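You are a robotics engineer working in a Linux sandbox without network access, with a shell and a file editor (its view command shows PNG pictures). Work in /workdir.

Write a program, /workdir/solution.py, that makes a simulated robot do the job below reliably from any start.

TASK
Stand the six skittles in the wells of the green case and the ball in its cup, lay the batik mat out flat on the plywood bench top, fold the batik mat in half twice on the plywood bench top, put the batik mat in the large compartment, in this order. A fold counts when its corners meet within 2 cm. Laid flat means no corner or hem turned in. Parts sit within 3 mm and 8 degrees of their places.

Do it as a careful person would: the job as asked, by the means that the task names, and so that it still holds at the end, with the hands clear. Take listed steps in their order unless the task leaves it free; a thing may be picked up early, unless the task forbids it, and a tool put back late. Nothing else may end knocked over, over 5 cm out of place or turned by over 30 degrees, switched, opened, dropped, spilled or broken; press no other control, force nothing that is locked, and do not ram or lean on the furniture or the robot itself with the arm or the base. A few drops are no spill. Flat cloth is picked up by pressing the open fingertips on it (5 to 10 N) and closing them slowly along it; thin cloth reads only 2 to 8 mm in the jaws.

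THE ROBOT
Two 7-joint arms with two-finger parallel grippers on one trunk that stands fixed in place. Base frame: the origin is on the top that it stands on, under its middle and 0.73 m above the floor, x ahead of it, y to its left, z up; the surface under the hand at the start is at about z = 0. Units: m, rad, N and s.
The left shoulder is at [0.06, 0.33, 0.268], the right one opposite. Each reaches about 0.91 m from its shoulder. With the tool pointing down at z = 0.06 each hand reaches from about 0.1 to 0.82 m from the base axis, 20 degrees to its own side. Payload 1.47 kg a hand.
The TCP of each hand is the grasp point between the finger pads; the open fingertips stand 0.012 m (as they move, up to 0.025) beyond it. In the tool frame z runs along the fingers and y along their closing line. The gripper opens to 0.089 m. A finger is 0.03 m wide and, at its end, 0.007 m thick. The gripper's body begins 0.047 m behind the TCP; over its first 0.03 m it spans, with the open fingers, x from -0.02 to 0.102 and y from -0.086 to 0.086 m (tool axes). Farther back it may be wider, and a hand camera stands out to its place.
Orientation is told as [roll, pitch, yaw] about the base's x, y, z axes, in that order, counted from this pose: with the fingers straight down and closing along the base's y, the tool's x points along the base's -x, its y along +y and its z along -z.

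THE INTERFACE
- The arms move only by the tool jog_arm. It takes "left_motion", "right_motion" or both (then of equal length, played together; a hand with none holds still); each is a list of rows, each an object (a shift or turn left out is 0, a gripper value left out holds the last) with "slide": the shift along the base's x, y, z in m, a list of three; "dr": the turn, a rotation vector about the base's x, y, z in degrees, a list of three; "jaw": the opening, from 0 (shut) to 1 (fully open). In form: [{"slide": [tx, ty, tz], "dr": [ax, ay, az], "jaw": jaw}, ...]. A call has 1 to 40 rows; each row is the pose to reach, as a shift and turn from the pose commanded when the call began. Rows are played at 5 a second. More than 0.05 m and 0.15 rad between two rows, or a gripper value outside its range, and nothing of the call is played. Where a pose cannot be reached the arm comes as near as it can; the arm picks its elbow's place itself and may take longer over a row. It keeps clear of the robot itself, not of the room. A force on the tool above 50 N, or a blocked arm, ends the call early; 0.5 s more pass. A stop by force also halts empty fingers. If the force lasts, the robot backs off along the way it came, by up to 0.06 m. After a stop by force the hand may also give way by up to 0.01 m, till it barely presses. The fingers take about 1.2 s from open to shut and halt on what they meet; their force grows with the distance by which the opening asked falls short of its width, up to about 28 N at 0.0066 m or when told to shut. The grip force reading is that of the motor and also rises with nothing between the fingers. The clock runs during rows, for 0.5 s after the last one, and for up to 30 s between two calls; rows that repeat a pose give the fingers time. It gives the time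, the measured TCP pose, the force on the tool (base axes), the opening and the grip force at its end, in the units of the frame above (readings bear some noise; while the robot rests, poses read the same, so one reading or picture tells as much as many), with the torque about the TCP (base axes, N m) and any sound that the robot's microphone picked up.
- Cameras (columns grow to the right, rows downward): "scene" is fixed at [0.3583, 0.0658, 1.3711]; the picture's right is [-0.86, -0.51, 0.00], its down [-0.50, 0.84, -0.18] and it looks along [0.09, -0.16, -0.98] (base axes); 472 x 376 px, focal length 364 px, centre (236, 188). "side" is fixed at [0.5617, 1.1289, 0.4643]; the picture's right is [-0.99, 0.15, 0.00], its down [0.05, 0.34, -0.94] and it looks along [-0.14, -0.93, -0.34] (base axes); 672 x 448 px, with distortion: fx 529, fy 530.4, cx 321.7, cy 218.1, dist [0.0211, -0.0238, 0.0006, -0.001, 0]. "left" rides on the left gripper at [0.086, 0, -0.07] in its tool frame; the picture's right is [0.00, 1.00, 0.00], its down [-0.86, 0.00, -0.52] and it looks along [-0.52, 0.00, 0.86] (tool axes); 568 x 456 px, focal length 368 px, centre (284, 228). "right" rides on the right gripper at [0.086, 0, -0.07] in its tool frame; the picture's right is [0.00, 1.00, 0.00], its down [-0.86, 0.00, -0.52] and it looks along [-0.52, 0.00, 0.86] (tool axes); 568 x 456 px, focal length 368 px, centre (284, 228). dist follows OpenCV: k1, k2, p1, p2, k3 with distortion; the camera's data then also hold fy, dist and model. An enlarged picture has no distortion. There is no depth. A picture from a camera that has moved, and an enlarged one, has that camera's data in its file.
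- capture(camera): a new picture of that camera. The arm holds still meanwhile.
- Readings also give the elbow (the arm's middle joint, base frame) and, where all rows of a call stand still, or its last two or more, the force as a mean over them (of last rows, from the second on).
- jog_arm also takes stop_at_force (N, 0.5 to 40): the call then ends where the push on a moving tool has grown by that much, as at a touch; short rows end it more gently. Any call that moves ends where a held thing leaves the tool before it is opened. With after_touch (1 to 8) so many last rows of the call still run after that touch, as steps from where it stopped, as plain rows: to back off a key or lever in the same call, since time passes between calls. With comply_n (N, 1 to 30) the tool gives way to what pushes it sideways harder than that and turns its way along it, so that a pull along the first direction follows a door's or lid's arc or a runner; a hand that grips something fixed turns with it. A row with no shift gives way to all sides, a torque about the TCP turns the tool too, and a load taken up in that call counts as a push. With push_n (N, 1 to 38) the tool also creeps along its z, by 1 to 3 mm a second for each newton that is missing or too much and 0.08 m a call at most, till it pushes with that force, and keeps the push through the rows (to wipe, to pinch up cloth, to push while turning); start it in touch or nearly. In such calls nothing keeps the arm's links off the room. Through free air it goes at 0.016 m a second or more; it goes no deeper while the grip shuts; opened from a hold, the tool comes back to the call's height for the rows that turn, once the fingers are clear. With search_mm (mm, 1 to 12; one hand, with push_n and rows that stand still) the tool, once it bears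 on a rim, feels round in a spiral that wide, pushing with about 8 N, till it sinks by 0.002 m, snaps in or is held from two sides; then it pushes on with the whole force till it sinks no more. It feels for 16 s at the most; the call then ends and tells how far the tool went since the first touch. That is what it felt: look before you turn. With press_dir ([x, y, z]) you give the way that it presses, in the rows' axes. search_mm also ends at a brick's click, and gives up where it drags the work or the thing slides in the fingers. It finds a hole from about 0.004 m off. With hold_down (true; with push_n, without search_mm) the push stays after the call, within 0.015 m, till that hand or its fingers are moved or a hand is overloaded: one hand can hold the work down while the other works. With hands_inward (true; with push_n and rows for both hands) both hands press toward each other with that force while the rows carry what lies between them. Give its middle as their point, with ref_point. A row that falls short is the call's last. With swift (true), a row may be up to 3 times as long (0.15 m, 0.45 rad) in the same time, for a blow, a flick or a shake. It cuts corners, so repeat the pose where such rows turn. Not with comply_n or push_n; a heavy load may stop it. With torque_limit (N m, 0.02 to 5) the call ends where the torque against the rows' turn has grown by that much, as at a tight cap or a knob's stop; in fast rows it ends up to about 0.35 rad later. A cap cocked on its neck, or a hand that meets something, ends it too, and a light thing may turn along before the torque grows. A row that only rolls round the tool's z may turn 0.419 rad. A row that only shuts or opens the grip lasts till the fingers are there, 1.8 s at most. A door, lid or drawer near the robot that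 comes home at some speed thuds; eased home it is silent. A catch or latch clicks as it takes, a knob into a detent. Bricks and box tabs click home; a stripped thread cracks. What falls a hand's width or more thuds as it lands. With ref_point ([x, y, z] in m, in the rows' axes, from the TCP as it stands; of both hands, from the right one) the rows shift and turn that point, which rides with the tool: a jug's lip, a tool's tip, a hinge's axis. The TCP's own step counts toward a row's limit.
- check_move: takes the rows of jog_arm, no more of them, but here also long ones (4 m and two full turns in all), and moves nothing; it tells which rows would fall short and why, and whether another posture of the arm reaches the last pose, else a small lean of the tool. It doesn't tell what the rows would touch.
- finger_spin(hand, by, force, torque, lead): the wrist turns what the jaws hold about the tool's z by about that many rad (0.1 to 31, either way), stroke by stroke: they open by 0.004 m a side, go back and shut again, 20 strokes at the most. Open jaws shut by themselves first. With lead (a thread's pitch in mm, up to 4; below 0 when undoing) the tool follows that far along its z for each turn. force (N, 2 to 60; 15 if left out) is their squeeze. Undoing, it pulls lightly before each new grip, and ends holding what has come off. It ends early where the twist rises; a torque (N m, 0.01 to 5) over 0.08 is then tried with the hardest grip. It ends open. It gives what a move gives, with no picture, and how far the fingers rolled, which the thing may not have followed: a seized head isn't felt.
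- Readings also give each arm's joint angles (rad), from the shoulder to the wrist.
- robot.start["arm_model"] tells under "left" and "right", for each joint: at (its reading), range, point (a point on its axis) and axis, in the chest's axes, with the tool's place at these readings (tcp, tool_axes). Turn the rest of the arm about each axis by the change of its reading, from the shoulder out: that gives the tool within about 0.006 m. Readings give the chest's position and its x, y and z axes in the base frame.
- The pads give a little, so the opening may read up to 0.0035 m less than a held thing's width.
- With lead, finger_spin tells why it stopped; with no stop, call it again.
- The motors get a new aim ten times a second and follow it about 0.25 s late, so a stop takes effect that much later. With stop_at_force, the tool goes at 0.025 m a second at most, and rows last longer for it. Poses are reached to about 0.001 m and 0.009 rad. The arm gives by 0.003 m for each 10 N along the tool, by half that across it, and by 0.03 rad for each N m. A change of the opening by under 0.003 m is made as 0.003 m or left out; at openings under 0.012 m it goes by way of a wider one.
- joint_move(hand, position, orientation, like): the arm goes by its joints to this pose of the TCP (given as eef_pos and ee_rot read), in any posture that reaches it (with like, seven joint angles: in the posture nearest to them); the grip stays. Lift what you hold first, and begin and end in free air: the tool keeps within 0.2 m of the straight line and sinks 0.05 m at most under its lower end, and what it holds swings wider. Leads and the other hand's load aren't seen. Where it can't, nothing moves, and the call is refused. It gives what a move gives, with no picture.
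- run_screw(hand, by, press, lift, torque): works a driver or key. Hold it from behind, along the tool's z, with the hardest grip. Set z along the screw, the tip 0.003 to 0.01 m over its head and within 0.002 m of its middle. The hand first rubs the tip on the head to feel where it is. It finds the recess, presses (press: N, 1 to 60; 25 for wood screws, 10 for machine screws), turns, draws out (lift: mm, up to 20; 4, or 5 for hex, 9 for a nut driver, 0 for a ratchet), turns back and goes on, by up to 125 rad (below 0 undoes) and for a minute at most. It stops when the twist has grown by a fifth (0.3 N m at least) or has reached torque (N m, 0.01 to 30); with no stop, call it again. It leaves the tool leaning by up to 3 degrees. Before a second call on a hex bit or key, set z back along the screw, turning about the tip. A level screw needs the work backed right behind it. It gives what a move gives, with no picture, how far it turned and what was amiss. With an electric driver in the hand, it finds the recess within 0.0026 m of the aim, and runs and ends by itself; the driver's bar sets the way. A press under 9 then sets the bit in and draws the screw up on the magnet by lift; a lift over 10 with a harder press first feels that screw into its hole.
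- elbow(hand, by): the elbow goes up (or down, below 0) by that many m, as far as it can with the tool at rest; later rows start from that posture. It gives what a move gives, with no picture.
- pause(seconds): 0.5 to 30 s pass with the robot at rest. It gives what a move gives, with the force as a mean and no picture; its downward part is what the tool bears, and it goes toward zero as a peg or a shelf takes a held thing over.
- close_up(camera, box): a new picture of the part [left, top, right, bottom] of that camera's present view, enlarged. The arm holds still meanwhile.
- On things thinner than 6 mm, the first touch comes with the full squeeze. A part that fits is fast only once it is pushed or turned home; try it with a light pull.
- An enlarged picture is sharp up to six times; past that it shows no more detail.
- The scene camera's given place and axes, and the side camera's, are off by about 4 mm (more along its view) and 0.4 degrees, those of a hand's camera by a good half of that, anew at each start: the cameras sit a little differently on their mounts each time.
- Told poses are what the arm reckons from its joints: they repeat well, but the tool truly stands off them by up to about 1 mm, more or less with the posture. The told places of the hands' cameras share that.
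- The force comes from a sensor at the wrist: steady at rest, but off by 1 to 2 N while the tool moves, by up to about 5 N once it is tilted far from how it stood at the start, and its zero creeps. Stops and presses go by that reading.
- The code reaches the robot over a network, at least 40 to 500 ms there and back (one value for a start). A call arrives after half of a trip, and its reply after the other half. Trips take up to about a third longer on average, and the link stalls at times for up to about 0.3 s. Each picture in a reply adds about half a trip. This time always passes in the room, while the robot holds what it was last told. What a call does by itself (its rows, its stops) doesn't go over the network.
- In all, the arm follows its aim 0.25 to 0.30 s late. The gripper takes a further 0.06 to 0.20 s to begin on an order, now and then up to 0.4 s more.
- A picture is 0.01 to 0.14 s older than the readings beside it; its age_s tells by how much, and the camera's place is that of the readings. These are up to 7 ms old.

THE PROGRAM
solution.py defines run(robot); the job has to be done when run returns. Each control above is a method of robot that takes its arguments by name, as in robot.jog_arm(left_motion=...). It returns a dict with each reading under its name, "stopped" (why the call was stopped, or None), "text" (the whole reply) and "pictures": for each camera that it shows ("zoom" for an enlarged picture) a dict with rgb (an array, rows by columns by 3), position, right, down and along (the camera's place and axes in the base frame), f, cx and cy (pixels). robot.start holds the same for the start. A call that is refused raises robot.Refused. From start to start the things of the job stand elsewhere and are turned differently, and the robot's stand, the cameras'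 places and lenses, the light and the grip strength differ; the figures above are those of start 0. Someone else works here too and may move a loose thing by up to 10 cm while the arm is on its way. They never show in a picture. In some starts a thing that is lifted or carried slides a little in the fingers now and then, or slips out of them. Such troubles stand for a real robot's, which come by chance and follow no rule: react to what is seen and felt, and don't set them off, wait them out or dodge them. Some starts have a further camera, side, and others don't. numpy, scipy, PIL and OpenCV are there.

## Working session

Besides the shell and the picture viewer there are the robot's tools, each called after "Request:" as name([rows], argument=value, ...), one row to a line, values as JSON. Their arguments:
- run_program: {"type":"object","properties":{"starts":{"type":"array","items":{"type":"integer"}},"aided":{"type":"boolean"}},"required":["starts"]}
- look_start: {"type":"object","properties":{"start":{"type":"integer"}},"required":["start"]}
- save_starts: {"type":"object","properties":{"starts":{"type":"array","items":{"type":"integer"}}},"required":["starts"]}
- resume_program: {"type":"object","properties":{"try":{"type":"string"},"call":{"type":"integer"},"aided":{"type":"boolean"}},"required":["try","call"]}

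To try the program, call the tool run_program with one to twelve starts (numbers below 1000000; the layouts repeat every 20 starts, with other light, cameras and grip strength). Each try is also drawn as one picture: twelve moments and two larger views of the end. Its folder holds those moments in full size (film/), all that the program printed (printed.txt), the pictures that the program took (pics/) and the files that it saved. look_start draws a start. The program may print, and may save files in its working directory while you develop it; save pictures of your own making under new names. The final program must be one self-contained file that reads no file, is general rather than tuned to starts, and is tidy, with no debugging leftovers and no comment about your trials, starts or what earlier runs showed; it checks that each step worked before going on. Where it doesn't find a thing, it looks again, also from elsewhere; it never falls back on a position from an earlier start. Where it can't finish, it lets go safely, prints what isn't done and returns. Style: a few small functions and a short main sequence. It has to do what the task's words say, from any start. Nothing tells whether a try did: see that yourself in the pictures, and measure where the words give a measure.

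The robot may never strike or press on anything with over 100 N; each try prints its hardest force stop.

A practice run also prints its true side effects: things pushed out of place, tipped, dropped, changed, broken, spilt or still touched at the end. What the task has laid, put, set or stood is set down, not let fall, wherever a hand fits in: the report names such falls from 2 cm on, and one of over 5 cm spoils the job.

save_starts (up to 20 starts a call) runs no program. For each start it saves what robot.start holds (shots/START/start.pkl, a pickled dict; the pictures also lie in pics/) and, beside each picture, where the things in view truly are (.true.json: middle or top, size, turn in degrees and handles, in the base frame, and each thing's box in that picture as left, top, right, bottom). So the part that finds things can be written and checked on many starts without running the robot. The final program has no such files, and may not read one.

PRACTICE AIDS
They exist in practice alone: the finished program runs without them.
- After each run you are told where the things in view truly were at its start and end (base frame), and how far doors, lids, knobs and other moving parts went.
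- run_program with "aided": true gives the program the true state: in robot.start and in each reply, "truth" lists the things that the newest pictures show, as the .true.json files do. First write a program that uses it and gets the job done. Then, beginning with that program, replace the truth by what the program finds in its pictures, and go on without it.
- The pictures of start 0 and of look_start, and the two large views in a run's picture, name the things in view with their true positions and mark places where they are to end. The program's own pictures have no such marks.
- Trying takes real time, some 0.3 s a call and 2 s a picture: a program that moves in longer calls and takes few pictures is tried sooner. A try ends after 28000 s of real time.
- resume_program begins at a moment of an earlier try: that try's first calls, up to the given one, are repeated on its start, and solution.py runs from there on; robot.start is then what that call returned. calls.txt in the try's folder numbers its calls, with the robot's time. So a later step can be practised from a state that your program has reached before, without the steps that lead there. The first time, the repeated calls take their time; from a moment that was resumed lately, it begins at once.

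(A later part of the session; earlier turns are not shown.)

```bash
cd /workdir/dev; cat parts/q_pack.py parts/r_main.py parts/z_dev.py
```

```text
# ---------------------------------------------------------------- putting the mat away

TRAIL = 0.14                          # the towed mat swings in behind the hand like a trailer of this length
PLATE = np.array([(a, b) for a in np.linspace(-0.175, 0.03, 8) for b in (-0.073, 0, 0.073)])


def tow(corners, angle, goal):
    """Stations along the lines between the corners: the hand's x and y, the mat's heading and the hand's.

    The hand is turned ahead of the mat, to twist it toward the goal's heading."""
    places = np.vstack([corners[0], *(np.linspace(a, b, 2 + int(gap(a, b) / 0.02))[1:] for a, b in zip(corners, corners[1:]))])
    stations = []
    for place, step in zip(places[1:], np.diff(places, axis=0)):
        aim = bearing(step) + np.clip(wrap(goal - bearing(step)), -1.4, 1.4)
        twist = np.clip(2 * wrap(aim - angle), -0.7, 0.7)
        angle += step @ left_of(heading(angle)) / TRAIL + 5 * twist * np.hypot(*step)
        stations.append([*place, angle, angle + twist])
    return np.array(stations)


def footprints(stations):
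    """The points that the folded mat covers at each station."""
    ahead = heading(stations[:, 2]).T[:, None]
    return stations[:, None, :2] + PLATE[:, :1] * ahead + PLATE[:, 1:] * ahead[..., ::-1] * (-1, 1)


class Packing(Folding):
    """Towing the folded mat over the case's wall into the compartment, since its layers would part if it hung."""

    def off_case(self, points):
        return (abs(self.kit.case.local(points)) - HALF_CASE).max(-1)

    def ways_in(self, start, angle):
        """Paths from the start into the compartment, by one bend or two."""
        for way in (1, -1):
            goal = Frame(self.kit.case(*COMPARTMENT), way * self.kit.case.ahead)
            far = [[goal(-back, side)] for back in (0.12, 0.18, 0.24, 0.3) for side in np.arange(-0.24, 0.25, 0.06)]
            for first, back, side in itertools.product([[], *far], (-0.07, 0, 0.06, 0.12, 0.17), (-0.025, 0, 0.025)):
                yield tow([start, *first, goal(-back, side), goal(0.079, 0)], angle, bearing(goal.ahead))

    def cost(self, path):
        """How awkward a path is: by how askew the mat ends, by what it brushes, by backing and by the reach."""
        points, case = footprints(path), self.kit.case
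        askew = abs(np.sin(path[-1, 2] - bearing(case.ahead)))
        parts = np.linalg.norm(case.local(points)[..., None, :] - np.vstack([WELLS, CUP]), axis=-1).min()
        astray = (self.bench.room_at(points) == 0) & (self.off_case(points) > 0.03)
        backing = np.maximum(-(np.diff(path[:, :2], axis=0) * heading(path[1:, 2]).T).sum(1), 0).sum()
        reach = self.rig.arms["left"].radius(path[:, :2]).max()
        return (8 * askew + 100 * max(0.04 - parts, 0) + 10 * max(0.055 - parts, 0) + 3 * astray.mean(1).max()
                + 30 * backing + 5 * max(reach - 0.7, 0) + 0.01 * len(path))

    def poses(self, pinch, path):
        """The hand's poses along a path: low over the bench, and from where it rises for the case's wall."""
        near = np.minimum.accumulate(self.off_case(footprints(path)).min(1))
        heights = np.minimum(np.interp(near, (0.015, 0.045), (0.074, 0.04)),
                             np.interp(np.linalg.norm(path[:, :2] - path[-1, :2], axis=1), (0, 0.05, 0.08), (0.045, 0.062, 0.074)))
        poses = [self.rig.arms["left"].leaning(at(station, z), pinch.axes(-heading(station[3]))) for station, z in zip(path, heights)]
        low = max((near > 0.045).sum(), 1)
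        return poses[:low], poses[low:]

    def plan(self, pinch):
        """The hand's poses along the best way in that the arm can follow; this also settles the camera's side."""
        arm, heads, inward = self.rig.arms["left"], self.kit.tops(), pinch.spot.inward
        for path in sorted(self.ways_in(pinch.closing(0)[0][:2], bearing(-inward)), key=self.cost)[:120]:
            for pinch.camera in (-1, 1):
                transfer, entry = self.poses(pinch, path)
                if (all(hand_clearance(pose, 0.03, heads) > 0.01 for pose in entry)
                        and arm.posture(pinch.pose(SAFE_Z), self.rig.joints("left"), [pinch.pose(0.02), *transfer, *entry]) is not None):
                    log("plan", pinch.camera, round(self.cost(path), 2), path[len(transfer) - 1], np.degrees([bearing(-inward), path[len(transfer) - 1, 2], path[-1, 2]]), len(transfer), len(entry))
                    return transfer, entry
        raise Trouble("there is no way to tow the mat into the case")

    def put_away(self, view):
        """Take the folded mat by its last crease and tow it into the compartment."""
        self.kit.survey()
        frame, (short, long) = view.rectangle()
        way = np.sign(TopLayer(view).axes[0] @ frame.left)
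        pinch = CreasePinch(End(frame(0, way * long), -way * frame.left, short), 1, 0.036)
        transfer, entry = self.plan(pinch)
        self.take({"left": pinch}, {"left": [pinch.pose(0.02), *transfer, *entry]})
        self.carry(*({"left": pose} for pose in transfer))
        true_mat("staged")
        if not self.kit.unmoved():
            raise Trouble("the case has been moved")
        self.carry(*({"left": pose} for pose in entry))
        self.let_go("left", width=0.033)

    def lies_inside(self, view):
        return (abs(self.kit.case.local(view.outline) - COMPARTMENT) < HALF_COMPARTMENT + 0.002).all()


# ---------------------------------------------------------------- the job

def stow(mat):
    """Take the mat through its steps. One that goes wrong is done again, from the start if it undid the one before."""
    steps = [("laid out flat", mat.flatten, lambda view: view.lies_flat(min(1 + 0.35 * misses, 2))),
             ("folded once", mat.fold_lengthwise, lambda view: view.lies_folded(LONG)),
             ("folded twice", mat.fold_across, lambda view: view.lies_folded(LONG / 2)),
             ("in its compartment", mat.put_away, lambda view: mat.lies_inside(view) and view.lies_folded(LONG / 2, 1.15))]
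    mat.choose_sites()
    view, done, misses = mat.look(), 0, 0
    for _ in range(30):
        _, step, check = steps[done]
        try:
            step(view)
        except Trouble as trouble:
            print(f"Looking again, since {trouble}.")
            mat.set_down()
        mat.rig.park(*HANDS)
        view = mat.look()
        note(mat, view, done, check(view))
        if check(view):
            done, misses = done + 1, 0
        elif done and (misses == 2 or not steps[done - 1][2](view)):
            done, misses = 0, 0
        else:
            misses += 1
        if done == len(steps):
            return
    raise Trouble(f"the mat is not {steps[done][0]}")


def run(robot):
    rig = Rig(robot)
    kit = Kit(rig)
    mat = Packing(rig, kit)
    try:
        kit.fill()
        stow(mat)
        kit.fill()
        print("Done: the skittles, the ball and the folded mat are in the case.")
    except Trouble as trouble:
        print(f"Not done: {trouble}.")

# ================================================================ DEV
import pickle, os
np.set_printoptions(precision=3, suppress=True, linewidth=170)
DEV = {"n": 0, "truth": None, "rig": None}
def log(*a): print("  ", *a)
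_order = Rig.order
def _dev_order(self, name, **k):
    DEV["n"] += 1
    r = _order(self, name, **k)
    if r.get("truth"): DEV["truth"] = r["truth"]
    if "left_eef_pos" in r:
        hs = [h for h in HANDS if h + "_motion" in k or k.get("hand") == h]
        extra = [l for l in r["text"].split("\n") if not l.startswith(("left_", "right_", "chest", "clock", "left joints", "right joints", "truth", "hardest", "stops so"))]
        print(f"#{DEV['n']} t{r['clock']} {name[:5]}", *[f"{h[0].upper()} {np.round(r[h+'_eef_pos'],3)} r{np.degrees(r[h+'_ee_rot']).round().astype(int)} F{r[h+'_ft_force']} o{r[h+'_opening']*1000:.1f} c{self.arms[h].clearance(self.joints(h)):.2f} s{self.arms[h].swivel(self.joints(h)):.1f}" for h in hs], *extra)
    elif r.get("pictures"): print(f"#{DEV['n']} pic {k}")
    return r
Rig.order = _dev_order
def dev_rig(robot, start=None):
    if "arm_model" not in robot.start or "chest position" not in robot.start:
        base = pickle.load(open(f"/workdir/shots/{start or int(os.getcwd().split('start')[-1]) % 20}/start.pkl", "rb"))
        robot.start.setdefault("arm_model", base["arm_model"]); robot.start.setdefault("chest position", base["chest position"])
    for c in ("scene", *HANDS):
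        if c not in robot.start.setdefault("pictures", {}): robot.start["pictures"][c] = robot.capture(camera=c)["pictures"][c]
    if "left_eef_pos" not in robot.start: robot.start.update({k: v for k, v in robot.pause(seconds=0.5).items() if k != "pictures"})
    DEV["truth"] = robot.start.get("truth"); DEV["start"] = int(os.getcwd().split("start")[-1]) if "start" in os.getcwd() else 0
    return Rig(robot)
def true_mat(tag=""):
    for t in DEV["truth"] or []:
        if "mat" in t["name"]:
            print("   MAT", tag, t["own_corners"], "open", t["lies_open"], "top", t["top_z"], {k: v for k, v in t.items() if k not in ("name", "own_corners", "lies_open", "top_z", "corners", "centre", "box")}); return np.array(t["own_corners"])
def show(view, tag=""):
    log(tag, "area %.4f" % getattr(view, "area", 0), "whole", getattr(view, "whole", None), [(c.tip.round(3).tolist(), round(np.degrees(bearing(c.inward))), round(c.score, 2), bool(c.alone)) for c in view.corners]); true_mat()
def zoom(rig, cam, p, r):
    c = rig.scene if cam == "scene" else DEV.setdefault("side", None) or rig.order("capture", camera="side")["pictures"]["side"]
    if cam == "side": DEV["side"] = c
    (u, v), w = project(c, np.array(p, float)), c["f"] * r / ((np.array(p) - c["position"]) @ c["along"])
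    H, W = c["rgb"].shape[:2]
    return rig.order("close_up", camera=cam, box=[int(max(0, u - w * W / H)), int(max(0, v - w)), int(min(W, u + w * W / H)), int(min(H, v + w))])["pictures"]["zoom"]
job = run
NOTES = []
def main(robot):
    import traceback, sys
    with open("log.txt", "w", buffering=1) as f:
        out, sys.stdout = sys.stdout, f
        try: note = work(robot)
        except Exception as e: traceback.print_exc(file=f); note = repr(e)
        sys.stdout = out
    print(note)
run = main
def true_compartment():
    import json
    t = [t for t in json.load(open(f"/workdir/shots/{DEV['start'] % 20}/pics/000_scene.true.json"))["things"] if "compartment" in t["name"]][0]
    return Frame(t["top"][:2], heading(np.radians(t["yaw"])))
def shape(view, tag):
    f, half = view.rectangle(); c = true_mat(tag); fl = view.flaws()
    log(tag, "sides", (2000 * half).round().astype(int), "area %.3f" % (view.area / LONG / SHORT), "flaws", (fl[0].ravel() * 1000).round().astype(int), round(fl[1] * 1000), "bare", round(1000 * view.bare_stretch()),
        "true", None if c is None else [(np.r_[f.local(p[:2]), p[2]] * 1000).round().astype(int).tolist() for p in c], "gaps", None if c is None else (1000 * np.sort([gap(a, b) for a in c for b in c])[4::2]).round().astype(int))
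def true_parts(kit, near=None):
    T = DEV["truth"] or []
    for t in T:
        if "case" in t["name"] and near is None: print("   CASE", t["centre"], t["yaw"])
        if ("skittle" in t["name"] or "ball" in t["name"]) and (gap(t["centre"][:2], near[:2]) < 0.02 if near is not None else t["tilt"] > 1 and "ball" not in t["name"]):
            print("   TRUE", t["name"], t["centre"], "tilt", t["tilt"], t["foot_top_z"], near)
def gaps(tag, done):
    c = true_mat()
    if c is not None and done:
        g = lambda c: (1000 * np.sort([gap(a, b) for a in c for b in c])[4::2]).round().astype(int)[[0, 1, 5, 5][done]]
        NOTES[-1] += f"{tag}{g(c)}/{g(c[:, :2])}"
def mark(tag, top):
    NOTES.append(f"[{tag}{top.hidden}:{top.slip[0]*1000:.0f},{top.slip[1]*1000:.0f}"); gaps("=", 2); NOTES[-1] += "]"
    c = true_mat()
    if c is not None: log("MARK", tag, top.hidden, (1000 * top.slip).round(), [(np.r_[top.axes @ (p[:2] - top.corner), p[2]] * 1000).round().astype(int).tolist() for p in c])
def note(mat, view, done, ok):
    rig = mat.rig; shape(view, f"step{done}"); log("call", DEV["n"])
    if done > 1: log("MARK end", [(np.r_[t.axes @ (p[:2] - t.corner), p[2]] * 1000).round().astype(int).tolist() for t in [TopLayer(view)] for p in true_mat()])
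    NOTES.append("SFGP"[done] + ("" if ok else "!")); gaps("", done)
    if rig.now["clock"] > DEV.get("limit", 1e9): raise Trouble("dev time limit")
def full(robot):
    dev_rig(robot); job(robot)
    return " ".join(NOTES) + " | " + " ".join(l.strip()[:70] for l in open("log.txt") if l.startswith(("Trying", "Looking", "Not done", "Done")))[:400]
def extra_iron(mat, end, ahead):
    if DEV["start"] % 2:
        mat.rig.rise(["right"], SAFE_Z); mat.rig.park("right"); mark("i", TopLayer(mat.look()))
        Ironing.height = 0.0
        mat.iron("right", Spot(end.tip + 0.055 * ahead, end.inward), 0.09)
        Ironing.height = -0.002
```

```bash
cd /workdir/dev; cat parts/m_matview.py parts/n_cloth.py
```

```text
# ---------------------------------------------------------------- seeing the mat

LONG, SHORT = 0.41, 0.29              # the mat's sides


class Spot:
    """A point on the mat's outline and the direction into the cloth from it."""

    def __init__(self, tip, inward, score=0.0, alone=False):
        self.tip, self.inward, self.score, self.alone = tip, unit(inward), score, alone
        self.clean = score > 0.8 and alone


class End(Spot):
    """The middle of an end of the flat or folded mat."""

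    def __init__(self, tip, inward, half_width):
        super().__init__(tip, inward)
        self.half_width = half_width


class MatView(Plan):
    """The mat in one picture: its outline and the corners that lie on the bare bench."""

    def __init__(self, picture, middle, half=0.35):
        super().__init__(picture, middle, half)
        self.outline, self.corners = None, []
        indigo = (self.u > 0.5) & (self.v > 0.42) & (self.v > 0.5 * self.u) & (self.light > 12)
        indigo = cv2.morphologyEx(indigo.astype(np.uint8), cv2.MORPH_OPEN, disc(1))
        if indigo.sum() < 200:
            return
        self.blue = np.clip(self.u / np.percentile(self.u[indigo > 0], 70), 0, 1.1)
        green = (self.u > 0.2) & (self.v < 0.3 * self.u)
        printed = (cv2.dilate(indigo, disc(16)) > 0) & (abs(self.u) > 0.12) & ~green & (self.light > 35)
        printed = cv2.erode(cv2.morphologyEx(printed.astype(np.uint8) | indigo, cv2.MORPH_CLOSE, disc(3)), disc(3))
        cloth = (printed > 0) | (self.blue > 0.5) & (cv2.dilate(indigo, disc(2)) > 0)
        cloth = cv2.morphologyEx(cloth.astype(np.uint8), cv2.MORPH_CLOSE, disc(5))
        outlines = cv2.findContours(cloth, cv2.RETR_EXTERNAL, cv2.CHAIN_APPROX_NONE)[0]
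        outlines = [o for o in outlines if cv2.contourArea(o) > 1500 and self.patterned(o)]
        if outlines:
            best = max(outlines, key=cv2.contourArea)
            self.mask = cv2.drawContours(np.zeros_like(indigo), [best], -1, 1, -1)
            self.outline = self.places(best[::-1, 0])
            self.area = self.mask.sum() * self.cell ** 2
            self.middle = self.places(ndimage.center_of_mass(self.mask)[::-1])
            self.whole = not (self.mask & ~ndimage.binary_erosion(self.seen, iterations=4)).any()
            self.corners = self.find_corners()

    def patterned(self, outline):
        inside = cv2.drawContours(np.zeros(self.u.shape, np.uint8), [outline], -1, 1, -1) > 0
        return (self.u[inside] < 0).mean() > 0.02

    def hemmed(self, stations, inward):
        """How clearly (0 to 1) the hem's cream line shows just inside each of these points of the outline."""
        depths = np.arange(-0.005, 0.0155, 0.001)
        profile = np.nan_to_num(self.read(self.blue, stations[:, None] + depths[:, None] * np.atleast_2d(inward)[:, None]))
        dip = np.max([np.minimum(profile[:, k - 3], profile[:, k + 3]) - profile[:, k] for k in range(9, 18)], 0)
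        return np.clip(dip / 0.2, 0, 1) * (profile[:, 7:9].max(1) > 0.65)

    def alone(self, tip, a, b):
        """Whether the bench is bare beside both hems of a corner, where the fingers come down."""
        steps, offs = np.arange(0, 0.046, 0.005)[:, None, None], np.array([0.007, 0.013, 0.019])[:, None]
        beside = np.r_[tip + steps * a - offs * left_of(a), tip + steps * b + offs * left_of(b)]
        return np.nan_to_num(self.read(self.mask, beside)).mean() < 0.06

    def uncovered(self, corner, place):
        """How much of the blue border shows on the way from a corner to a place; another layer would hide it."""
        start = corner.tip + 0.022 * corner.inward
        lines = [np.linspace(start, place + b * left_of(unit(place - start)), 50)[15:42] for b in np.arange(-0.05, 0.051, 0.004)]
        return np.nan_to_num(self.read(self.blue, lines)).mean(1).max()

    def find_corners(self):
        """The corners of the outline, those that best show themselves as the mat's own first."""
        ring, n = self.outline, len(self.outline)
        back, ahead = np.roll(ring, 22, 0) - ring, np.roll(ring, -22, 0) - ring
        inner = np.arctan2(ahead[:, 0] * back[:, 1] - ahead[:, 1] * back[:, 0], (ahead * back).sum(1)) % (2 * np.pi)
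        found = []
        for i in np.flatnonzero((inner < 2.3) & (inner == ndimage.minimum_filter1d(inner, 35, mode="wrap"))):
            fits = [self.fit_corner([ring[(i + way * np.arange(skip, skip + 20)) % n] for way in (1, -1)], ring[i])
                    for skip in (4, 13)]
            best = max(filter(None, fits), key=lambda corner: corner.score, default=None)
            if best and not any(gap(best.tip, corner.tip) < 0.015 for corner in found):
                found.append(best)
        return sorted(found, key=lambda corner: -corner.score - corner.alone)

    def fit_corner(self, sides, apex):
        """The corner between two pieces of the outline that lead away from its apex, or None."""
        ways = [np.linalg.svd(side - side.mean(0))[2][0] for side in sides]
        a, b = (way * np.sign(way @ (side[-1] - side[0])) for way, side in zip(ways, sides))
        if not 0.6 < (bearing(b) - bearing(a)) % (2 * np.pi) < 2.1:
            return None
        tip = sides[0].mean(0) + a * np.linalg.solve(np.c_[a, -b], sides[1].mean(0) - sides[0].mean(0))[0]
        score = min(self.hemmed(sides[0][2:], left_of(a)).mean(), self.hemmed(sides[1][2:], -left_of(b)).mean())
        if gap(tip, apex) < 0.02:
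            return Spot(tip + max((apex - tip) @ unit(a + b), 0) * unit(a + b), a + b, score, self.alone(tip, a, b))

    def spot(self, tip):
        """The corner at a point of the outline, or else that point with the way into the cloth."""
        for corner in self.corners:
            if gap(corner.tip, tip) < 0.012:
                return corner
        cells = self.places(np.argwhere(self.mask)[:, ::-1])
        return Spot(tip, cells[np.linalg.norm(cells - tip, axis=1) < 0.04].mean(0) - tip)

    def match(self, spot):
        """A spot that was seen in another picture, as it lies in this one; None if it isn't there."""
        if self.outline is None:
            return None
        near = self.outline[np.linalg.norm(self.outline - spot.tip, axis=1) < 0.03]
        same = [c for c in self.corners if gap(c.tip, spot.tip) < 0.03 and c.inward @ spot.inward > 0.8
                and c.score > spot.score - 0.6]
        if same:
            return min(same, key=lambda c: gap(c.tip, spot.tip))
        return self.spot(near[np.argmin(near @ spot.inward)]) if len(near) else None

    def match_side(self, spot):
        """A spot on a straight side of the mat that was seen in another picture, as it lies in this one."""
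        if self.outline is None:
            return None
        depth, along = ((self.outline - spot.tip) @ np.c_[spot.inward, left_of(spot.inward)]).T
        near = (abs(depth) < 0.03) & (abs(along) < 0.035)
        if near.sum() < 30:
            return None
        slope, shift = np.polyfit(along[near], depth[near], 1)
        return Spot(spot.tip + shift * spot.inward, spot.inward - slope * left_of(spot.inward))

    def match_end(self, spot):
        """The middle of an end of the mat that was seen in another picture, as it lies in this one."""
        end = self.match_side(spot)
        if end is None:
            return None
        depth, along = ((self.outline - end.tip) @ np.c_[spot.inward, left_of(spot.inward)]).T
        sides = [along[(abs(depth - 0.05) < 0.02) & (abs(along - way * spot.half_width) < 0.025)] for way in (1, -1)]
        if min(map(len, sides)) < 15:
            return None
        return End(end.tip + np.mean([np.median(side) for side in sides]) * left_of(spot.inward), spot.inward, spot.half_width)

    def rectangle(self):
        """The rectangle that most of the outline follows: a frame with its long sides running left, and its half sides."""
        middle, sides, angle = cv2.minAreaRect(np.float32(self.outline * 1000))
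        rough = Frame(np.array(middle) / 1000, heading(np.radians(angle + 90 * (sides[0] > sides[1]))))
        def fit(x):
            offsets = (abs(rough.moved(x[:3]).local(self.outline[::3])) - x[3:]).max(1)
            return np.exp(-(offsets / 0.004) ** 2).sum() - np.maximum(abs(offsets), 0.004).sum() * 10
        x = climb(fit, np.r_[0, 0, 0, np.sort(sides) / 2000 - 0.002], np.array([0.003, 0.003, 0.015, 0.003, 0.003]))
        return rough.moved(x[:3]), x[3:]

    def flaws(self):
        """How far the outline stays from each corner of its rectangle, and from its sides at most."""
        frame, half = self.rectangle()
        outline = frame.local(self.outline)
        corners = [np.linalg.norm(outline - half * (i, j), axis=1).min() for i in (-1, 1) for j in (-1, 1)]
        return np.reshape(corners, (2, 2)), abs((abs(outline) - half).max(1)).max()

    def bare_stretch(self):
        """The longest stretch of the outline along which no hem shows."""
        ring = ndimage.gaussian_filter1d(self.outline, 3, axis=0, mode="wrap")
        along = np.roll(ring, -5, 0) - np.roll(ring, 5, 0)
        bare = self.hemmed(ring, left_of(along.T).T / np.linalg.norm(along, axis=1, keepdims=True)) < 0.5
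        bare = ndimage.uniform_filter1d(bare.astype(float), 15, mode="wrap") > 0.6
        runs = ndimage.label(np.r_[bare, bare])[0]
        return np.bincount(runs.ravel())[1:].max(initial=0) * self.cell

    def lies_flat(self, slack=1):
        corners, sides = self.flaws()
        return (self.area > 0.96 * LONG * SHORT and max(corners.max(), sides) < 0.012 * slack
                and self.bare_stretch() < 0.04 * slack)

    def lies_folded(self, length, slack=1):
        """Whether the mat lies folded to half its width and this length, with its corners on one another."""
        corners, sides = self.flaws()
        if max(*abs(2 * self.rectangle()[1] - (SHORT / 2, length)), corners.max(), sides) > 0.018 * slack:
            return False
        tops = [TopLayer(self, [1]), TopLayer(self, [-1])] if length == LONG else [TopLayer(self)]
        return all(top.hidden < 3 * slack and np.hypot(*top.slip) < 0.018 * slack for top in tops)


class TopLayer:
    """The top layer of the folded mat, found by its print at a loose corner on one of the given ends.

    Its points are told from that corner: along the side and across the end. hidden counts the dots of the print
    that are not where they belong, and slip is how far the corner lies inside those below it."""

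    DOTS = np.array([[(0.0275 + 0.0169 * i, 0.0245 + 0.0161 * j) for j in range(7)] for i in range(5)])
    BORDER = np.array([point for t in np.linspace(0.02, 0.1, 15) for point in ((t, 0.013), (0.015, t))])

    def __init__(self, view, ends=(1, -1)):
        orange = cv2.GaussianBlur(np.clip((0.15 - view.u) / 0.4, 0, 1) * view.mask, (0, 0), 1.5)
        def read(image, points, poses, mirror):
            along, points = heading(poses[:, 2]).T[:, None], points.reshape(-1, 2)
            places = poses[:, None, :2] + points[:, :1] * along + points[:, 1:] * along[..., ::-1] * (-mirror, mirror)
            return np.nan_to_num(view.read(image, places))
        def score(*fit):
            return read(orange, self.DOTS[:, :5], *fit).mean(1) + 2 * read(view.blue, self.BORDER, *fit).mean(1)
        (frame, (short, long)), insets, fits = view.rectangle(), np.arange(-0.006, 0.04, 0.003), []
        for side, end in itertools.product((1, -1), ends):
            poses = np.array([[*frame(side * (short - a), end * (long - b)), bearing(-end * frame.left) + skew]
                              for a in insets for b in insets for skew in np.linspace(-0.16, 0.16, 7)])
            scores = score(poses, -side * end)
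            fits.append((scores.max(), poses[scores.argmax()], -side * end))
        _, pose, mirror = max(fits, key=lambda fit: fit[0])
        pose = climb(lambda x: score(x[None], mirror)[0], pose, np.array([0.002, 0.002, 0.03]))
        self.corner, self.axes = pose[:2], np.array([heading(pose[2]), mirror * left_of(heading(pose[2]))])
        self.hidden = (read(cv2.dilate(orange, disc(4)), self.DOTS, pose[None], mirror) < 0.35).sum()
        along, across = self.axes @ (view.outline - self.corner).T
        lengths, widths = along[abs(across - 0.01) < 0.03], across[abs(along - 0.04) < 0.025]
        short, overhang = -lengths.min(initial=0), 2 * (lengths.max(initial=0) - LONG / 2) * (len(ends) == 2)
        self.slip = np.array([short if short > 0.006 or overhang <= 0 else -overhang,
                              -widths.min(initial=0) - max(widths.max(initial=0) - SHORT / 2, 0)])
        log("top", self.hidden, (1000 * self.slip).round())


def busyness(plan):
    """Large where small dark blue and light warm patches alternate, as in the mat's print."""
    shade, blue = (image - cv2.GaussianBlur(image, (0, 0), 2.5) for image in (np.log(plan.light + 10), plan.u))
    busy = np.sqrt(np.maximum(-shade * blue, 0))
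    busy[cv2.dilate(((plan.u > 0.25) & (plan.v < 0.35 * plan.u) | ~plan.seen).astype(np.uint8), disc(2)) > 0] = 0
    return ndimage.percentile_filter(cv2.blur(busy, (3, 3)), 25, 21)


def spot_mat(picture):
    """The middle of the mat in a whole scene picture, or None."""
    plan = Plan(picture, (0.5, 0.0), 0.65, z=0.01, cell=0.003)
    busy = busyness(plan)
    busy[:, :int((0.14 - plan.origin[0]) / plan.cell)] = 0
    labels = ndimage.label(busy > max(0.35 * busy.max(), 0.02))[0]
    best = labels.flat[busy.argmax()]
    return plan.places(ndimage.center_of_mass(labels == best)[::-1]) if best else None



# ---------------------------------------------------------------- handling the mat

TOUCH_Z = 0.026                       # height of the TCP when the shut fingertips are on the bench
CREASE = 0.0055                       # what each half of the twice folded mat loses to the round of its crease
UNROLL_Z = 0.06                       # a hem that is let go this high unrolls and falls flat


class Pinch:
    """A small loop of cloth at a corner. One finger comes down outside it, the other so deep inside.

    camera is the side of the closing line that the hand's camera is on, 1 for left and -1 for right.
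    facing is the way into the cloth, as ahead and left of the site, when both hands carry the mat."""

    find, thickness = staticmethod(MatView.match), (0.0014, 0.022)

    def __init__(self, spot, camera, depth=0.034, facing=None, offset=0.0):
        self.spot, self.camera, self.depth, self.facing, self.offset = spot, camera, depth, facing, offset

    def width(self):
        return self.depth + 0.009

    def place(self):
        return self.spot.tip + (self.depth - self.width() / 2) * self.spot.inward + self.offset

    def axes(self, inward):
        return tool(bearing(inward) + self.camera * RIGHT_ANGLE)

    def pose(self, z):
        """The hand's pose with the fingers open."""
        return at(self.place(), z), self.axes(self.spot.inward)

    def closing(self, width):
        """The hand's pose on the bench when the fingers have closed to this width."""
        return self.pose(TOUCH_Z)


class HemPinch(Pinch):
    """A pinch across a straight hem."""

    find = staticmethod(MatView.match_side)


class StackPinch(Pinch):
    """A pinch across an end of the folded mat. The inner finger stays put on the layers, which are so high,
    and the tool leans so that the outer finger runs on the bench and gathers them all."""

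    find, thickness, height = staticmethod(MatView.match_end), (0.0027, 0.022), 0.002

    def closing(self, width):
        width, inward = max(width, 0.008), self.spot.inward
        lean = np.clip(self.height / (width + 0.007), -0.06, 0.06)
        place = self.spot.tip + (self.depth - width / 2 - FINGERTIP * lean) * inward + self.offset
        return at(place, TOUCH_Z), tool(bearing(inward) + self.camera * RIGHT_ANGLE, lean, bearing(inward))


class CreasePinch(StackPinch):
    """That pinch across the crease of the twice folded mat."""

    height = 0.004


class Ironing(StackPinch):
    """The reverse of that pinch: the inner finger pins the layers while the outer one opens out just over them."""

    height = -0.002


class RidgePinch(Pinch):
    """A pinch with both fingers on the cloth, which raises a ridge that runs in from the middle of an end."""

    find = staticmethod(MatView.match_end)

    def width(self):
        return 0.04

    def place(self):
        return self.spot.tip + self.depth * self.spot.inward + self.offset

    def axes(self, inward):
        return tool(bearing(self.camera * inward))


class TuftPinch(RidgePinch):
    """A pinch anywhere on the cloth."""

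    find = staticmethod(lambda view, spot: spot)


class Cloth:
    """Taking, carrying and letting go of the mat."""

    def __init__(self, rig, kit):
        self.rig, self.kit, self.held = rig, kit, {}
        self.bench = self.site = self.lanes = None

    def choose_sites(self):
        """Find room to spread the mat, and for each hand a lane to draw it out along."""
        bench = self.bench = Bench(self.rig, self.rig.picture("scene"))
        a, b = SHORT / 2 + 0.015, LONG / 2
        cover = [(i * a, j * b) for i in np.linspace(-1, 1, 5) for j in np.linspace(-1, 1, 11) if 1 in (abs(i), abs(j))]
        grips = {hand: [(i * a, s * (b - 0.015)) for i in (-1, 1)] for hand, s in SIDE.items()}
        self.site, self.lanes = bench.site(cover, grips, [25, *range(0, 65, 5)]), {}
        for hand, s in SIDE.items():
            cover = [(i * w, s * (0.24 - t)) for t, w in ((0, 0.03), (0.15, 0.07), (0.3, 0.1), (0.48, 0.06)) for i in (-1, 1)]
            grips = {hand: [(0, s * 0.24), (0, -s * 0.2)], OTHER[hand]: [(0, -s * 0.17)]}
            self.lanes[hand] = bench.site(cover, grips, [5, *range(-20, 31, 5)])

    def look(self, around=None):
        """The mat in an enlarged scene picture."""
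        for elsewhere in (self.site.origin, self.kit.case.origin, None):
            if around is None:
                around = spot_mat(self.rig.picture("scene"))
            for _ in range(0 if around is None else 3):
                view = MatView(self.rig.close_up(around, 0.27), around)
                show(view)
                if view.outline is None:
                    break
                if view.whole:
                    return view
                around = view.middle
            around = elsewhere
        raise Trouble("the mat is not to be seen")

    def look_from(self, hand, spot, find):
        """A spot of the mat as the hand's own camera finds it."""
        seen = find(MatView(self.rig.picture(hand), spot.tip, 0.19), spot)
        if seen is None:
            raise Trouble("the mat is no longer where it was")
        log("take", hand, spot.tip, "->", seen.tip, round(np.degrees(bearing(seen.inward))), round(seen.score, 2), seen.alone)
        return seen

    def reaches(self, hand, spot):
        return (0.24 < self.rig.arms[hand].radius(spot.tip) < 0.7 and spot.tip[1] > WALL_Y + 0.09
                and self.bench.room_at(spot.tip) > 0.035)

    def twist(self, hand, pinch):
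        place, axes = pinch.pose(0)
        return abs(self.rig.arms[hand].twist(place, bearing(axes[:, 0])))

    def easier(self, hand, pinch, bias=0.0):
        """The pinch with the camera on the side that twists the wrist less, by more than the bias."""
        if self.twist(hand, pinch) > RIGHT_ANGLE + bias:
            pinch.camera *= -1
        return pinch

    def squeeze(self, pinches):
        """Press the open fingers on the bench and close them along it; tells which hands didn't get a proper hold."""
        rig, widths = self.rig, {hand: pinch.width() for hand, pinch in pinches.items()}
        rig.go({hand: pinch.pose(0.058) for hand, pinch in pinches.items()}, step=0.03, width=max(widths.values()))
        down = {hand: pinch.closing(pinch.width()) for hand, pinch in pinches.items()}
        rig.move({hand: (place + 0.004 * UP, axes) for hand, (place, axes) in down.items()}, stop_at_force=10)
        rig.jaws(widths, rest=4, push_n=7)
        if any(rig.place(hand)[2] > TOUCH_Z + 0.017 for hand in pinches):
            raise Trouble("the fingers came down on something")
        for _ in range(5):
            if rig.jaws(dict.fromkeys(pinches, 0.0), int(1 + max(map(rig.opening, pinches)) / 0.005), 2,
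                        {hand: pinch.closing for hand, pinch in pinches.items()}, push_n=7):
                break
        rig.move({hand: (at(rig.place(hand), 0.047), pinch.axes(pinch.spot.inward)) for hand, pinch in pinches.items()})
        return [hand for hand, pinch in pinches.items() if not self.holds(hand, *pinch.thickness)]

    def holds(self, hand, thinnest=0.0007, thickest=0.022):
        return thinnest < self.rig.opening(hand) < thickest

    def take(self, pinches, then=None):
        """Pinch up the mat at {hand: pinch}, with arms that can go on along {hand: poses}, if these are given."""
        rig = self.rig
        if then is None:
            then = {hand: [self.easier(hand, pinch, 0.9).pose(z) for z in (0.1, 0.02, 0.1, 0.17)] for hand, pinch in pinches.items()}
        rig.travel({hand: pinch.pose(0.17) for hand, pinch in pinches.items()}, then, 0.04)
        for _ in range(5):
            for hand, pinch in pinches.items():
                pinch.spot = self.look_from(hand, pinch.spot, pinch.find)
            self.held.update(pinches)
            pinches = {hand: pinches[hand] for hand in self.squeeze(pinches)}
            if not pinches:
                return
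            self.let_go(*pinches, height=0.17)
            for pinch in pinches.values():
                pinch.depth += 0.003
        raise Trouble("the mat could not be pinched")

    def carry(self, *waypoints, **options):
        self.rig.go(*waypoints, **options)
        if not all(map(self.holds, self.held)):
            raise Trouble("the mat slipped out of the fingers")

    def let_go(self, *hands, height=SAFE_Z, width=FULL_OPENING):
        """Open the fingers close over the bench and lift them out."""
        rig = self.rig
        if any(rig.place(hand)[2] > UNROLL_Z + 0.02 for hand in hands):
            rig.move({hand: (at(rig.place(hand), UNROLL_Z), None) for hand in hands})
        rig.jaws({hand: min(self.held.pop(hand).width(), width) for hand in hands}, rows=3)
        rig.rise(hands, height)

    def comb(self, spots, z=TOUCH_Z + 0.004):
        """Stroke the shut fingertips out toward the corners at {hand: spot}, just over the cloth, and press them down."""
        rig = self.rig
        pinches = {hand: self.easier(hand, Pinch(spot, 1)) for hand, spot in spots.items()}
        def over(depth, z):
            return {hand: (at(spot.tip + depth * spot.inward, z), pinches[hand].axes(spot.inward)) for hand, spot in spots.items()}
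        rig.travel(over(0.065, 0.06), {hand: [pose] for hand, pose in over(0.015, 0.02).items()}, 0.0)
        rig.go(over(0.065, z), step=0.015)
        for depth in (0.032, 0.016):
            rig.move(over(depth, z), step=0.006)
            rig.jaws(dict.fromkeys(spots, 0.0), rest=14, push_n=10)
            rig.move(over(depth, z + 0.008))
            rig.move(over(depth, z))
        rig.rise(spots, 0.06)

    def span(self):
        return gap(self.rig.place("left"), self.rig.place("right"))

    def both(self, ahead, span, z):
        """Both hands over the site, so far apart."""
        site, poses = self.site, {}
        for hand, s in SIDE.items():
            pinch = self.held[hand]
            inward = site(*(pinch.facing or (0, -s))) - site.origin
            poses[hand] = self.rig.arms[hand].leaning(at(site(ahead, s * span / 2), z), pinch.axes(inward))
        return poses

    def stretch(self):
        """Lift the mat between both hands and draw them apart till it is taut; gives their distance."""
        span = min(self.span(), 0.42) - 0.02
        self.rig.rise(HANDS, 0.12)
        self.carry(self.both(0, span, 0.3))
        self.rig.move(self.both(0, 0.48, 0.3), stop_at_force=3)
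        log("span", self.span())
        true_mat()
        return self.span()

    def lay(self, span, drop, way, end, low=UNROLL_Z):
        """Draw the mat that hangs so far down between both hands onto the site, moving ahead (1) or back (-1)."""
        def short_of(distance, z):
            return self.both(end - way * distance, span, z)
        self.carry(short_of(drop + 0.04, drop + 0.05))
        self.carry(short_of(drop + 0.04, drop + 0.033), short_of(drop - 0.025, drop + 0.005),
                   short_of(0.015, low + 0.01), short_of(0, low), step=0.025)
```

```bash
cd /workdir/dev; cat parts/o_spread.py parts/p_fold.py; cat main_all.py main_x25.py xlib.py mk.sh
```

```text
class Spreading(Cloth):
    """Laying the mat out flat."""

    def sides(self, view):
        """The mat's rectangle, with its long sides running left as nearly like those of the site as can be."""
        frame, half = view.rectangle()
        return Frame(frame.origin, frame.ahead * np.sign(frame.ahead @ self.site.ahead)), half

    def trail(self, hand):
        """Let the mat hang from one hand and draw it out along the bench."""
        arm, lane, s = self.rig.arms[hand], self.lanes[hand], SIDE[hand]
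        def pose(place, z, lean=0.0):
            return {hand: (at(place, z), tool(arm.outward(place), lean, arm.outward(place)))}
        self.rig.rise([hand], 0.16)
        self.held[hand] = Pinch(self.held[hand].spot, s)
        self.carry(pose(lane.origin, 0.36, 0.2), pose(lane(0, -s * 0.2), 0.51, 0.8), pose(lane(0, s * 0.05), 0.27),
                   {hand: (at(lane(0, s * 0.24), 0.1), self.held[hand].axes(-s * lane.left))})

    def put_down(self, span):
        """Lay the mat down from both hands, its lower end pointing away from the robot."""
        self.rig.rise(HANDS, 0.12)
        self.lay(span, 0.235, -1, -0.12, 0.05)

    def set_down(self):
        """After a mishap: draw out on the bench what the hands still hold, and take them away."""
        rig = self.rig
        for hand in [hand for hand in self.held if not self.holds(hand)]:
            del self.held[hand]
            rig.jaws({hand: 0.05})
            rig.park(hand)
        if any(rig.place(hand)[2] > UNROLL_Z + 0.02 for hand in self.held):
            if len(self.held) == 2:
                self.put_down(min(self.span(), 0.35))
            else:
                self.trail(*self.held)
        if self.held:
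            self.let_go(*self.held)

    def first_pinch(self, view):
        """The hand and the pinch to begin with: a free corner, else a hem far from the middle, else a tuft."""
        order = np.argsort(-np.linalg.norm(view.outline - view.middle, axis=1))
        for spot in [c for c in view.corners if c.clean] + [view.spot(tip) for tip in view.outline[order[::20]]]:
            for hand in sorted(HANDS, key=lambda hand: self.rig.arms[hand].radius(spot.tip)):
                if self.reaches(hand, spot):
                    return hand, self.easier(hand, Pinch(spot, 1))
        cells = view.places(np.argwhere(view.mask)[::25, ::-1])
        walls = np.linalg.norm(cells[:, None] - self.kit.case.world(WALLS)[::4, :2], axis=2).min(1)
        room = np.minimum(walls, view.read(ndimage.distance_transform_edt(view.mask), cells) * view.cell)
        return "left", self.easier("left", TuftPinch(Spot(cells[room.argmax()], self.kit.case.ahead), 1, 0.0))

    def tail(self, holder):
        """The spot of a trailed mat that is to be taken next, and how far it lies from the holding hand."""
        view, hand = self.look(self.lanes[holder].origin), self.rig.place(holder)[:2]
        reach = np.linalg.norm(view.outline - hand, axis=1)
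        corners = [c for c in view.corners if c.score > 0.8 and gap(c.tip, hand) > reach.max() - (0.1 if c.clean else 0.03)]
        spot = max(corners, key=lambda c: gap(c.tip, hand) + 0.1 * c.clean, default=view.spot(view.outline[reach.argmax()]))
        log("tail", spot.tip, spot.score, spot.alone, gap(spot.tip, hand))
        return spot, gap(spot.tip, hand)

    def take_peak(self, span):
        """With a diagonal held, lay the mat down so that its other corners stick out, and change to one."""
        self.put_down(span)
        view = self.look(self.site(-0.04, 0))
        peaks = [*view.corners, view.spot(view.outline[self.site.local(view.outline)[:, 0].argmax()])]
        choices = []
        for corner, hand in itertools.product(peaks, HANDS):
            kept = self.rig.place(OTHER[hand])[:2]
            if self.reaches(hand, corner) and self.site.local(corner.tip)[0] > -0.02 and gap(corner.tip, kept) > SHORT + 0.02:
                choices.append((gap(corner.tip, kept) + 0.2 * corner.score + 0.4 * view.uncovered(corner, kept), hand, corner))
        if choices:
            _, hand, corner = max(choices, key=lambda choice: choice[0])
            self.let_go(hand)
            self.take({hand: Pinch(corner, SIDE[hand], facing=(-1, -SIDE[hand]))})
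            return hand

    def find_edge(self, view):
        """Go from corner to corner till the hands hold the ends of a long edge; gives their distance."""
        holder, pinch = self.first_pinch(view)
        self.take({holder: pinch})
        if (abs(self.kit.case.local(view.outline)) < HALF_CASE).all(1).any():
            self.rig.rise([holder], 0.42)
        for _ in range(5):
            self.trail(holder)
            tail, length = self.tail(holder)
            holder = OTHER[holder]
            self.take({holder: Pinch(tail, SIDE[holder])})
            if length > 0.35:
                span, cornered = self.stretch(), all(pinch.spot.clean for pinch in self.held.values())
                if span > LONG + 0.005:
                    holder = self.take_peak(span - 0.03) or holder
                    span, cornered = self.stretch(), True
                if cornered and abs(span - LONG + 0.03) < 0.035:
                    return span
                self.put_down(span - 0.03)
            self.let_go(OTHER[holder])
            self.rig.park(OTHER[holder])
        raise Trouble("no edge of the mat could be found")

    def free_edges(self, view):
        """The long edges in reach that lie between two free corners: length, the way to draw them, and where to pinch."""
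        for left, right in itertools.permutations([c for c in view.corners if c.clean], 2):
            edge = Frame((left.tip + right.tip) / 2, left_of(right.tip - left.tip))
            way, length = -int(np.sign(edge.local(view.middle)[0])), gap(left.tip, right.tip)
            spots = {hand: Spot(edge(0, s * (length / 2 - 0.045)), -way * edge.ahead) for hand, s in SIDE.items()}
            bulge = max(np.linalg.norm(view.outline - place, axis=1).min() for place in np.linspace(left.tip, right.tip, 9))
            if (abs(length - LONG) < 0.025 and bulge < 0.025 and edge.ahead @ self.site.ahead > 0.6
                    and all(self.reaches(*item) for item in spots.items())):
                yield length, way, spots

    def smooth(self, view):
        """Stroke out the corners, which pinches leave bowed or turned up."""
        frame, (short, long) = self.sides(view)
        for way in (1, -1):
            spots = {hand: Spot(frame(way * short, s * long), -way * frame.ahead - s * frame.left) for hand, s in SIDE.items()}
            spots = {hand: spot for hand, spot in spots.items() if self.reaches(hand, spot)}
            if spots:
                self.comb(spots)

    def flatten(self, view):
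        """Take the mat by a long edge, draw it onto the site and smooth its corners."""
        self.choose_sites()
        edges = list(self.free_edges(view)) if view.area > 0.7 * LONG * SHORT else []
        if edges:
            _, way, spots = max(edges, key=lambda edge: edge[0])
            self.take({hand: HemPinch(spot, way, 0.03, (-way, 0)) for hand, spot in spots.items()})
            span = self.stretch()
        else:
            way, span = 1, self.find_edge(view)
        self.lay(span - 0.01, 0.275, way, way * 0.125)
        true_mat("laid")
        self.let_go(*HANDS)
        self.rig.park(*HANDS)
        view = self.look(self.site.origin)
        shape(view, "spread")
        if view.lies_flat(slack=2.5):
            self.smooth(view)


class Folding(Spreading):
    """Folding the flat mat."""

    def fold_lengthwise(self, view):
        """Lift the mat by its long middle line, so that the long edges meet, and draw it down again."""
        frame, (short, long) = self.sides(view)
        detour = 0.0035 * frame.ahead                 # the lower half takes the longer way round the crease
        self.take({hand: RidgePinch(End(frame(0, s * long), -s * frame.left, short), s, 0.024, offset=detour)
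                   for hand, s in SIDE.items()})
        self.carry({hand: (at(self.rig.place(hand), 0.175), None) for hand in HANDS}, step=0.02)
        self.lay(self.span() - 0.002, 0.127, -1, -0.04, 0.036)
        self.let_go(*HANDS)

    def lift_end(self, pinch, ahead):
        """Pinch up an end of the folded mat, again and again till no layer stays behind on the bench."""
        rig = self.rig
        for _ in range(4):
            self.take({"right": pinch})
            end, start = pinch.spot, rig.place("right")[:2]
            self.carry({"right": (at(start + 0.07 * end.inward, 0.11), None)}, step=0.025)
            view = MatView(rig.picture("right"), end.tip, 0.19)
            bared = [end.tip + a * end.inward + b * ahead for a in (0.005, 0.01, 0.015, 0.02) for b in np.arange(-0.02, 0.06, 0.01)]
            log("behind", view.outline is not None and np.nan_to_num(view.read(view.mask, bared)).mean()); true_mat("lifted")
            if view.outline is None or np.nan_to_num(view.read(view.mask, bared)).mean() < 0.15:
                return
            self.carry({"right": (at(start - 0.005 * end.inward, 0.047), None)}, step=0.025)
            self.let_go("right")
            pinch.depth += 0.002
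        raise Trouble("the lower layer would not come along")

    def iron(self, hand, spot, depth):
        """Turn down a hem that stands up or lies rolled back."""
        rig, pinch = self.rig, self.easier(hand, Ironing(spot, 1, depth))
        place, axes = pinch.closing(0.012)
        rig.travel({hand: (at(place, 0.06), axes)}, {hand: [pinch.closing(width) for width in (0.012, FULL_OPENING)]}, 0.012)
        rig.move({hand: (place + 0.004 * UP, axes)}, stop_at_force=10)
        rig.jaws({hand: 0.012}, rest=4, push_n=7)
        rig.jaws({hand: FULL_OPENING}, 20, 2, {hand: pinch.closing}, push_n=7)
        rig.move({hand: (at(rig.place(hand), 0.06), None)})

    def extent(self, frame, way):
        """How far the scene camera sees the mat reach to the left (1) or the right (-1) in a frame."""
        view = MatView(self.rig.close_up(frame.origin, 0.25), frame.origin)
        if view.outline is None:
            raise Trouble("the mat is no longer where it was")
        across, along = (frame.local(view.outline) * way).T
        along = along[abs(across) < 0.055]
        return np.median(along[along > along.max(initial=0) - 0.02])

    def fold_across(self, view):
        """Turn one end of the folded mat over onto the other, and draw it on till the crease lies in the middle.

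        The upper layer gains on the lower one round the crease, so the end where it is the shorter is taken."""
        frame, (short, long) = self.sides(view)
        top = max((TopLayer(view, [end]) for end in (-1, 1)), key=lambda top: top.slip[0])
        s = int(np.sign(frame.local(top.corner)[1]))
        pinch = StackPinch(End(frame(0, s * long), -s * frame.left, short), s, 0.036, offset=0.02 * frame.ahead)
        self.lift_end(pinch, frame.ahead)
        end = End(pinch.spot.tip - 2 * s * long * frame.left, s * frame.left, short)
        def short_of(distance, z):
            place = end.tip + (pinch.depth + distance) * end.inward + pinch.offset + 0.002 * frame.ahead
            return {"right": (at(place, z), None)}
        self.carry(short_of(0.18, 0.17), step=0.025)
        middle = long - CREASE - self.extent(frame, -s)
        self.carry(short_of(0.11, 0.16), step=0.025)
        end, distance = self.look_from("right", end, MatView.match_end), 0.055
        self.carry(short_of(0.075, 0.115), step=0.02)
        for _ in range(6):
            self.carry(short_of(distance, 0.075), step=0.01)
            spare = self.extent(frame, s) - middle
            log("crease", s, distance, spare)
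            if spare < 0.0015:
                break
            distance = max(distance - min(1.7 * spare, 0.025), -0.01)
        self.let_go("right")
        self.iron_end(end, frame.ahead)

    def iron_end(self, end, ahead):
        """Iron the loose corners of the folded mat, and first the whole end if that lies turned back."""
        self.rig.park(*HANDS)
        top = TopLayer(self.look())
        mark("r", top)
        lanes = [(-0.045, 0.115), (0.05, 0.115), (-0.045, 0.085)] if top.hidden > 2 else []
        for side, depth in [*lanes, (0.05, 0.085)]:
            self.iron("right", Spot(end.tip + side * ahead, end.inward), depth)
        log(extra_iron(self, end, ahead))
DEV.update(limit=1100)
work = full
exec(open("/workdir/dev/xlib.py").read())
def work(robot):
    rig, kit, mat, view = ready(robot); log(view.lies_folded(LONG))
    mat.fold_across(view); rig.park(*HANDS); view = mat.look(); note(mat, view, 2, view.lies_folded(LONG / 2))
    mat.put_away(view); rig.park(*HANDS); view = mat.look(); note(mat, view, 3, mat.lies_inside(view) and view.lies_folded(LONG / 2, 1.15))
    return " ".join(NOTES) + "\n" + "".join(l for l in open("log.txt") if "MARK" in l or "behind" in l)
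def peek(rig, p, r=0.13):
    try: zoom(rig, "side", p, r)
    except Exception as e: log("no side", e)
def play(rig, hand, poses, widths, **options):
    place, axes = rig.pose(hand)
    rows = [{"slide": (p - place).tolist(), "dr": np.degrees(turn_between(axes, rot)).tolist(), "jaw": float(np.clip(w / FULL_OPENING, 0, 1))} for (p, rot), w in zip(poses, widths)]
    r = rig.order("jog_arm", **{hand + "_motion": rows}, **options)
    log("moment", np.round(np.array(r[hand + "_moment"]) @ rig.pose(hand)[1], 3))
    return not r["stopped"]
def gather(mat, hand, pinch, h, force=7, margin=0.009):
    rig = mat.rig; inward = pinch.spot.inward
    rig.travel({hand: pinch.pose(0.17)}, {hand: [pinch.pose(z) for z in (0.1, 0.02, 0.1, 0.17)]}, 0.04)
    pinch.spot = mat.look_from(hand, pinch.spot, pinch.find); inward = pinch.spot.inward
    inner = pinch.spot.tip + pinch.depth * inward
    def pose(w, z):
        w = max(w, 0.008); lean = np.arcsin(h / (w + 0.007)); axes = tool(bearing(inward) + pinch.camera * RIGHT_ANGLE, lean, bearing(inward))
        return at(inner - (w / 2 + FINGERTIP * np.sin(lean)) * inward, z), axes
    w0 = pinch.depth + margin
    rig.go({hand: pose(w0, 0.055)}, {hand: pose(w0, TOUCH_Z + 0.005)}, step=0.03, width=w0)
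    play(rig, hand, [rig.pose(hand)] * 5, [w0] * 5, push_n=force)
    z = rig.place(hand)[2]; ws = list(np.linspace(w0, 0, 11)[1:]) + [0, 0]
    play(rig, hand, [pose(w, z) for w in ws], ws, push_n=force)
    mat.held[hand] = pinch
    rig.move({hand: (at(rig.place(hand), 0.045), pinch.axes(inward))}, width=0.0)
def corners(rig, frame, tag, pic=True):
    if pic: rig.picture("right")
    c = np.array([t for t in DEV["truth"] if "mat" in t["name"]][0]["own_corners"])
    print("RES", tag, [(np.r_[frame.local(p[:2]), p[2]] * 1000).round().astype(int).tolist() for p in c], round(1000 * max(gap(a, b) for a in c for b in c)))
def results(): return "".join(l for l in open("log.txt") if "RES" in l)
def variant():
    n = int(open("/workdir/dev/counter").read()); open("/workdir/dev/counter", "w").write(str(n + 1)); return n
def stack(tag, angle, order=[]):
    c = np.array([t for t in DEV["truth"] if "mat" in t["name"]][0]["own_corners"])
    if not order: order += list(np.argsort(c[:, 2]))
    f = Frame(c[order[0], :2], heading(angle))
    print("RES", tag, [(np.r_[f.local(c[i, :2]), c[i, 2]] * 1000).round().astype(int).tolist() for i in order], round(1000 * max(gap(a[:2], b[:2]) for a in c for b in c)))
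def ready(robot):
    rig = dev_rig(robot); kit = Kit(rig); kit.survey()
    t = [t for t in DEV["truth"] if "case" in t["name"]][0]
    rig.errors["scene"] = np.array([rig.scene[a] for a in ("right", "down", "along")]) @ at(t["centre"][:2] - kit.case.origin, 0)
    kit.case = Frame(t["centre"][:2], kit.case.ahead)
    mat = Packing(rig, kit); mat.choose_sites(); view = mat.look(); shape(view, "before")
    return rig, kit, mat, view
def load(rig, hand):
    r = rig.now; axes = rig.pose(hand)[1]
    return np.r_[np.array(r[hand + "_ft_force"]) @ axes, np.array(r[hand + "_moment"]) @ axes]
def servo(mat, hand, pinch, aim=0.0, pics=True, force=7):
    rig = mat.rig; w = pinch.width()
    rig.go({hand: pinch.pose(0.05)}, width=w)
    p, ax = pinch.closing(w)
    rig.move({hand: (p + 0.007 * UP, ax)}, stop_at_force=10); idle = load(rig, hand)
    rig.jaws({hand: w}, rest=5, push_n=force, hold_down=True)
    def share():
        l = load(rig, hand) - idle; ax = rig.pose(hand)[1]
        y = (l[3] + FINGERTIP * l[1]) / min(l[2], -3)
        s = y * np.sign(ax[:2, 1] @ pinch.spot.inward) / (rig.opening(hand) / 2 + 0.0035)
        print("RES", np.round(l[:4], 2), "share %.2f" % s, "h %.1f" % (1000 * pinch.height), "real %.1f" % (1000 * (ax[:2, 2] @ pinch.spot.inward) * (rig.opening(hand) + 0.007)), "z %.1f" % (rig.place(hand)[2] * 1000), "o %.1f" % (1000 * rig.opening(hand)))
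        return np.clip(s - aim, -1, 1)
    for k, goal in enumerate([w, w, w, *np.arange(w - 0.007, 0.01, -0.007), 0.0]):
        s = share(); now = rig.opening(hand); before = pinch.closing(now)
        if goal == w and abs(s) < 0.4: continue
        pinch.height += 0.0006 * s
        ws = [now, (now + goal) / 2, goal, goal, goal] if goal < w else [w] * 4
        rig.order("jog_arm", **{hand + "_motion": [row(before, pinch.closing(x), x) for x in ws]}, push_n=force, hold_down=True)
        if pics and goal < 0.03: rig.order("close_up", camera=hand, box=[184, 200, 384, 360])
    share()
    rig.move({hand: (at(rig.place(hand), 0.047), pinch.axes(pinch.spot.inward))}); print("RES up", rig.opening(hand))
    if pics: rig.order("close_up", camera=hand, box=[184, 200, 384, 360])
    mat.held[hand] = pinch
#!/bin/bash
# mk.sh main.py : solution = parts + dev hooks + given main
cd /workdir; cat dev/parts/[a-y]_*.py dev/parts/z_dev.py "$1" > solution.py; python3 -c "import ast;ast.parse(open('solution.py').read())"; date
```

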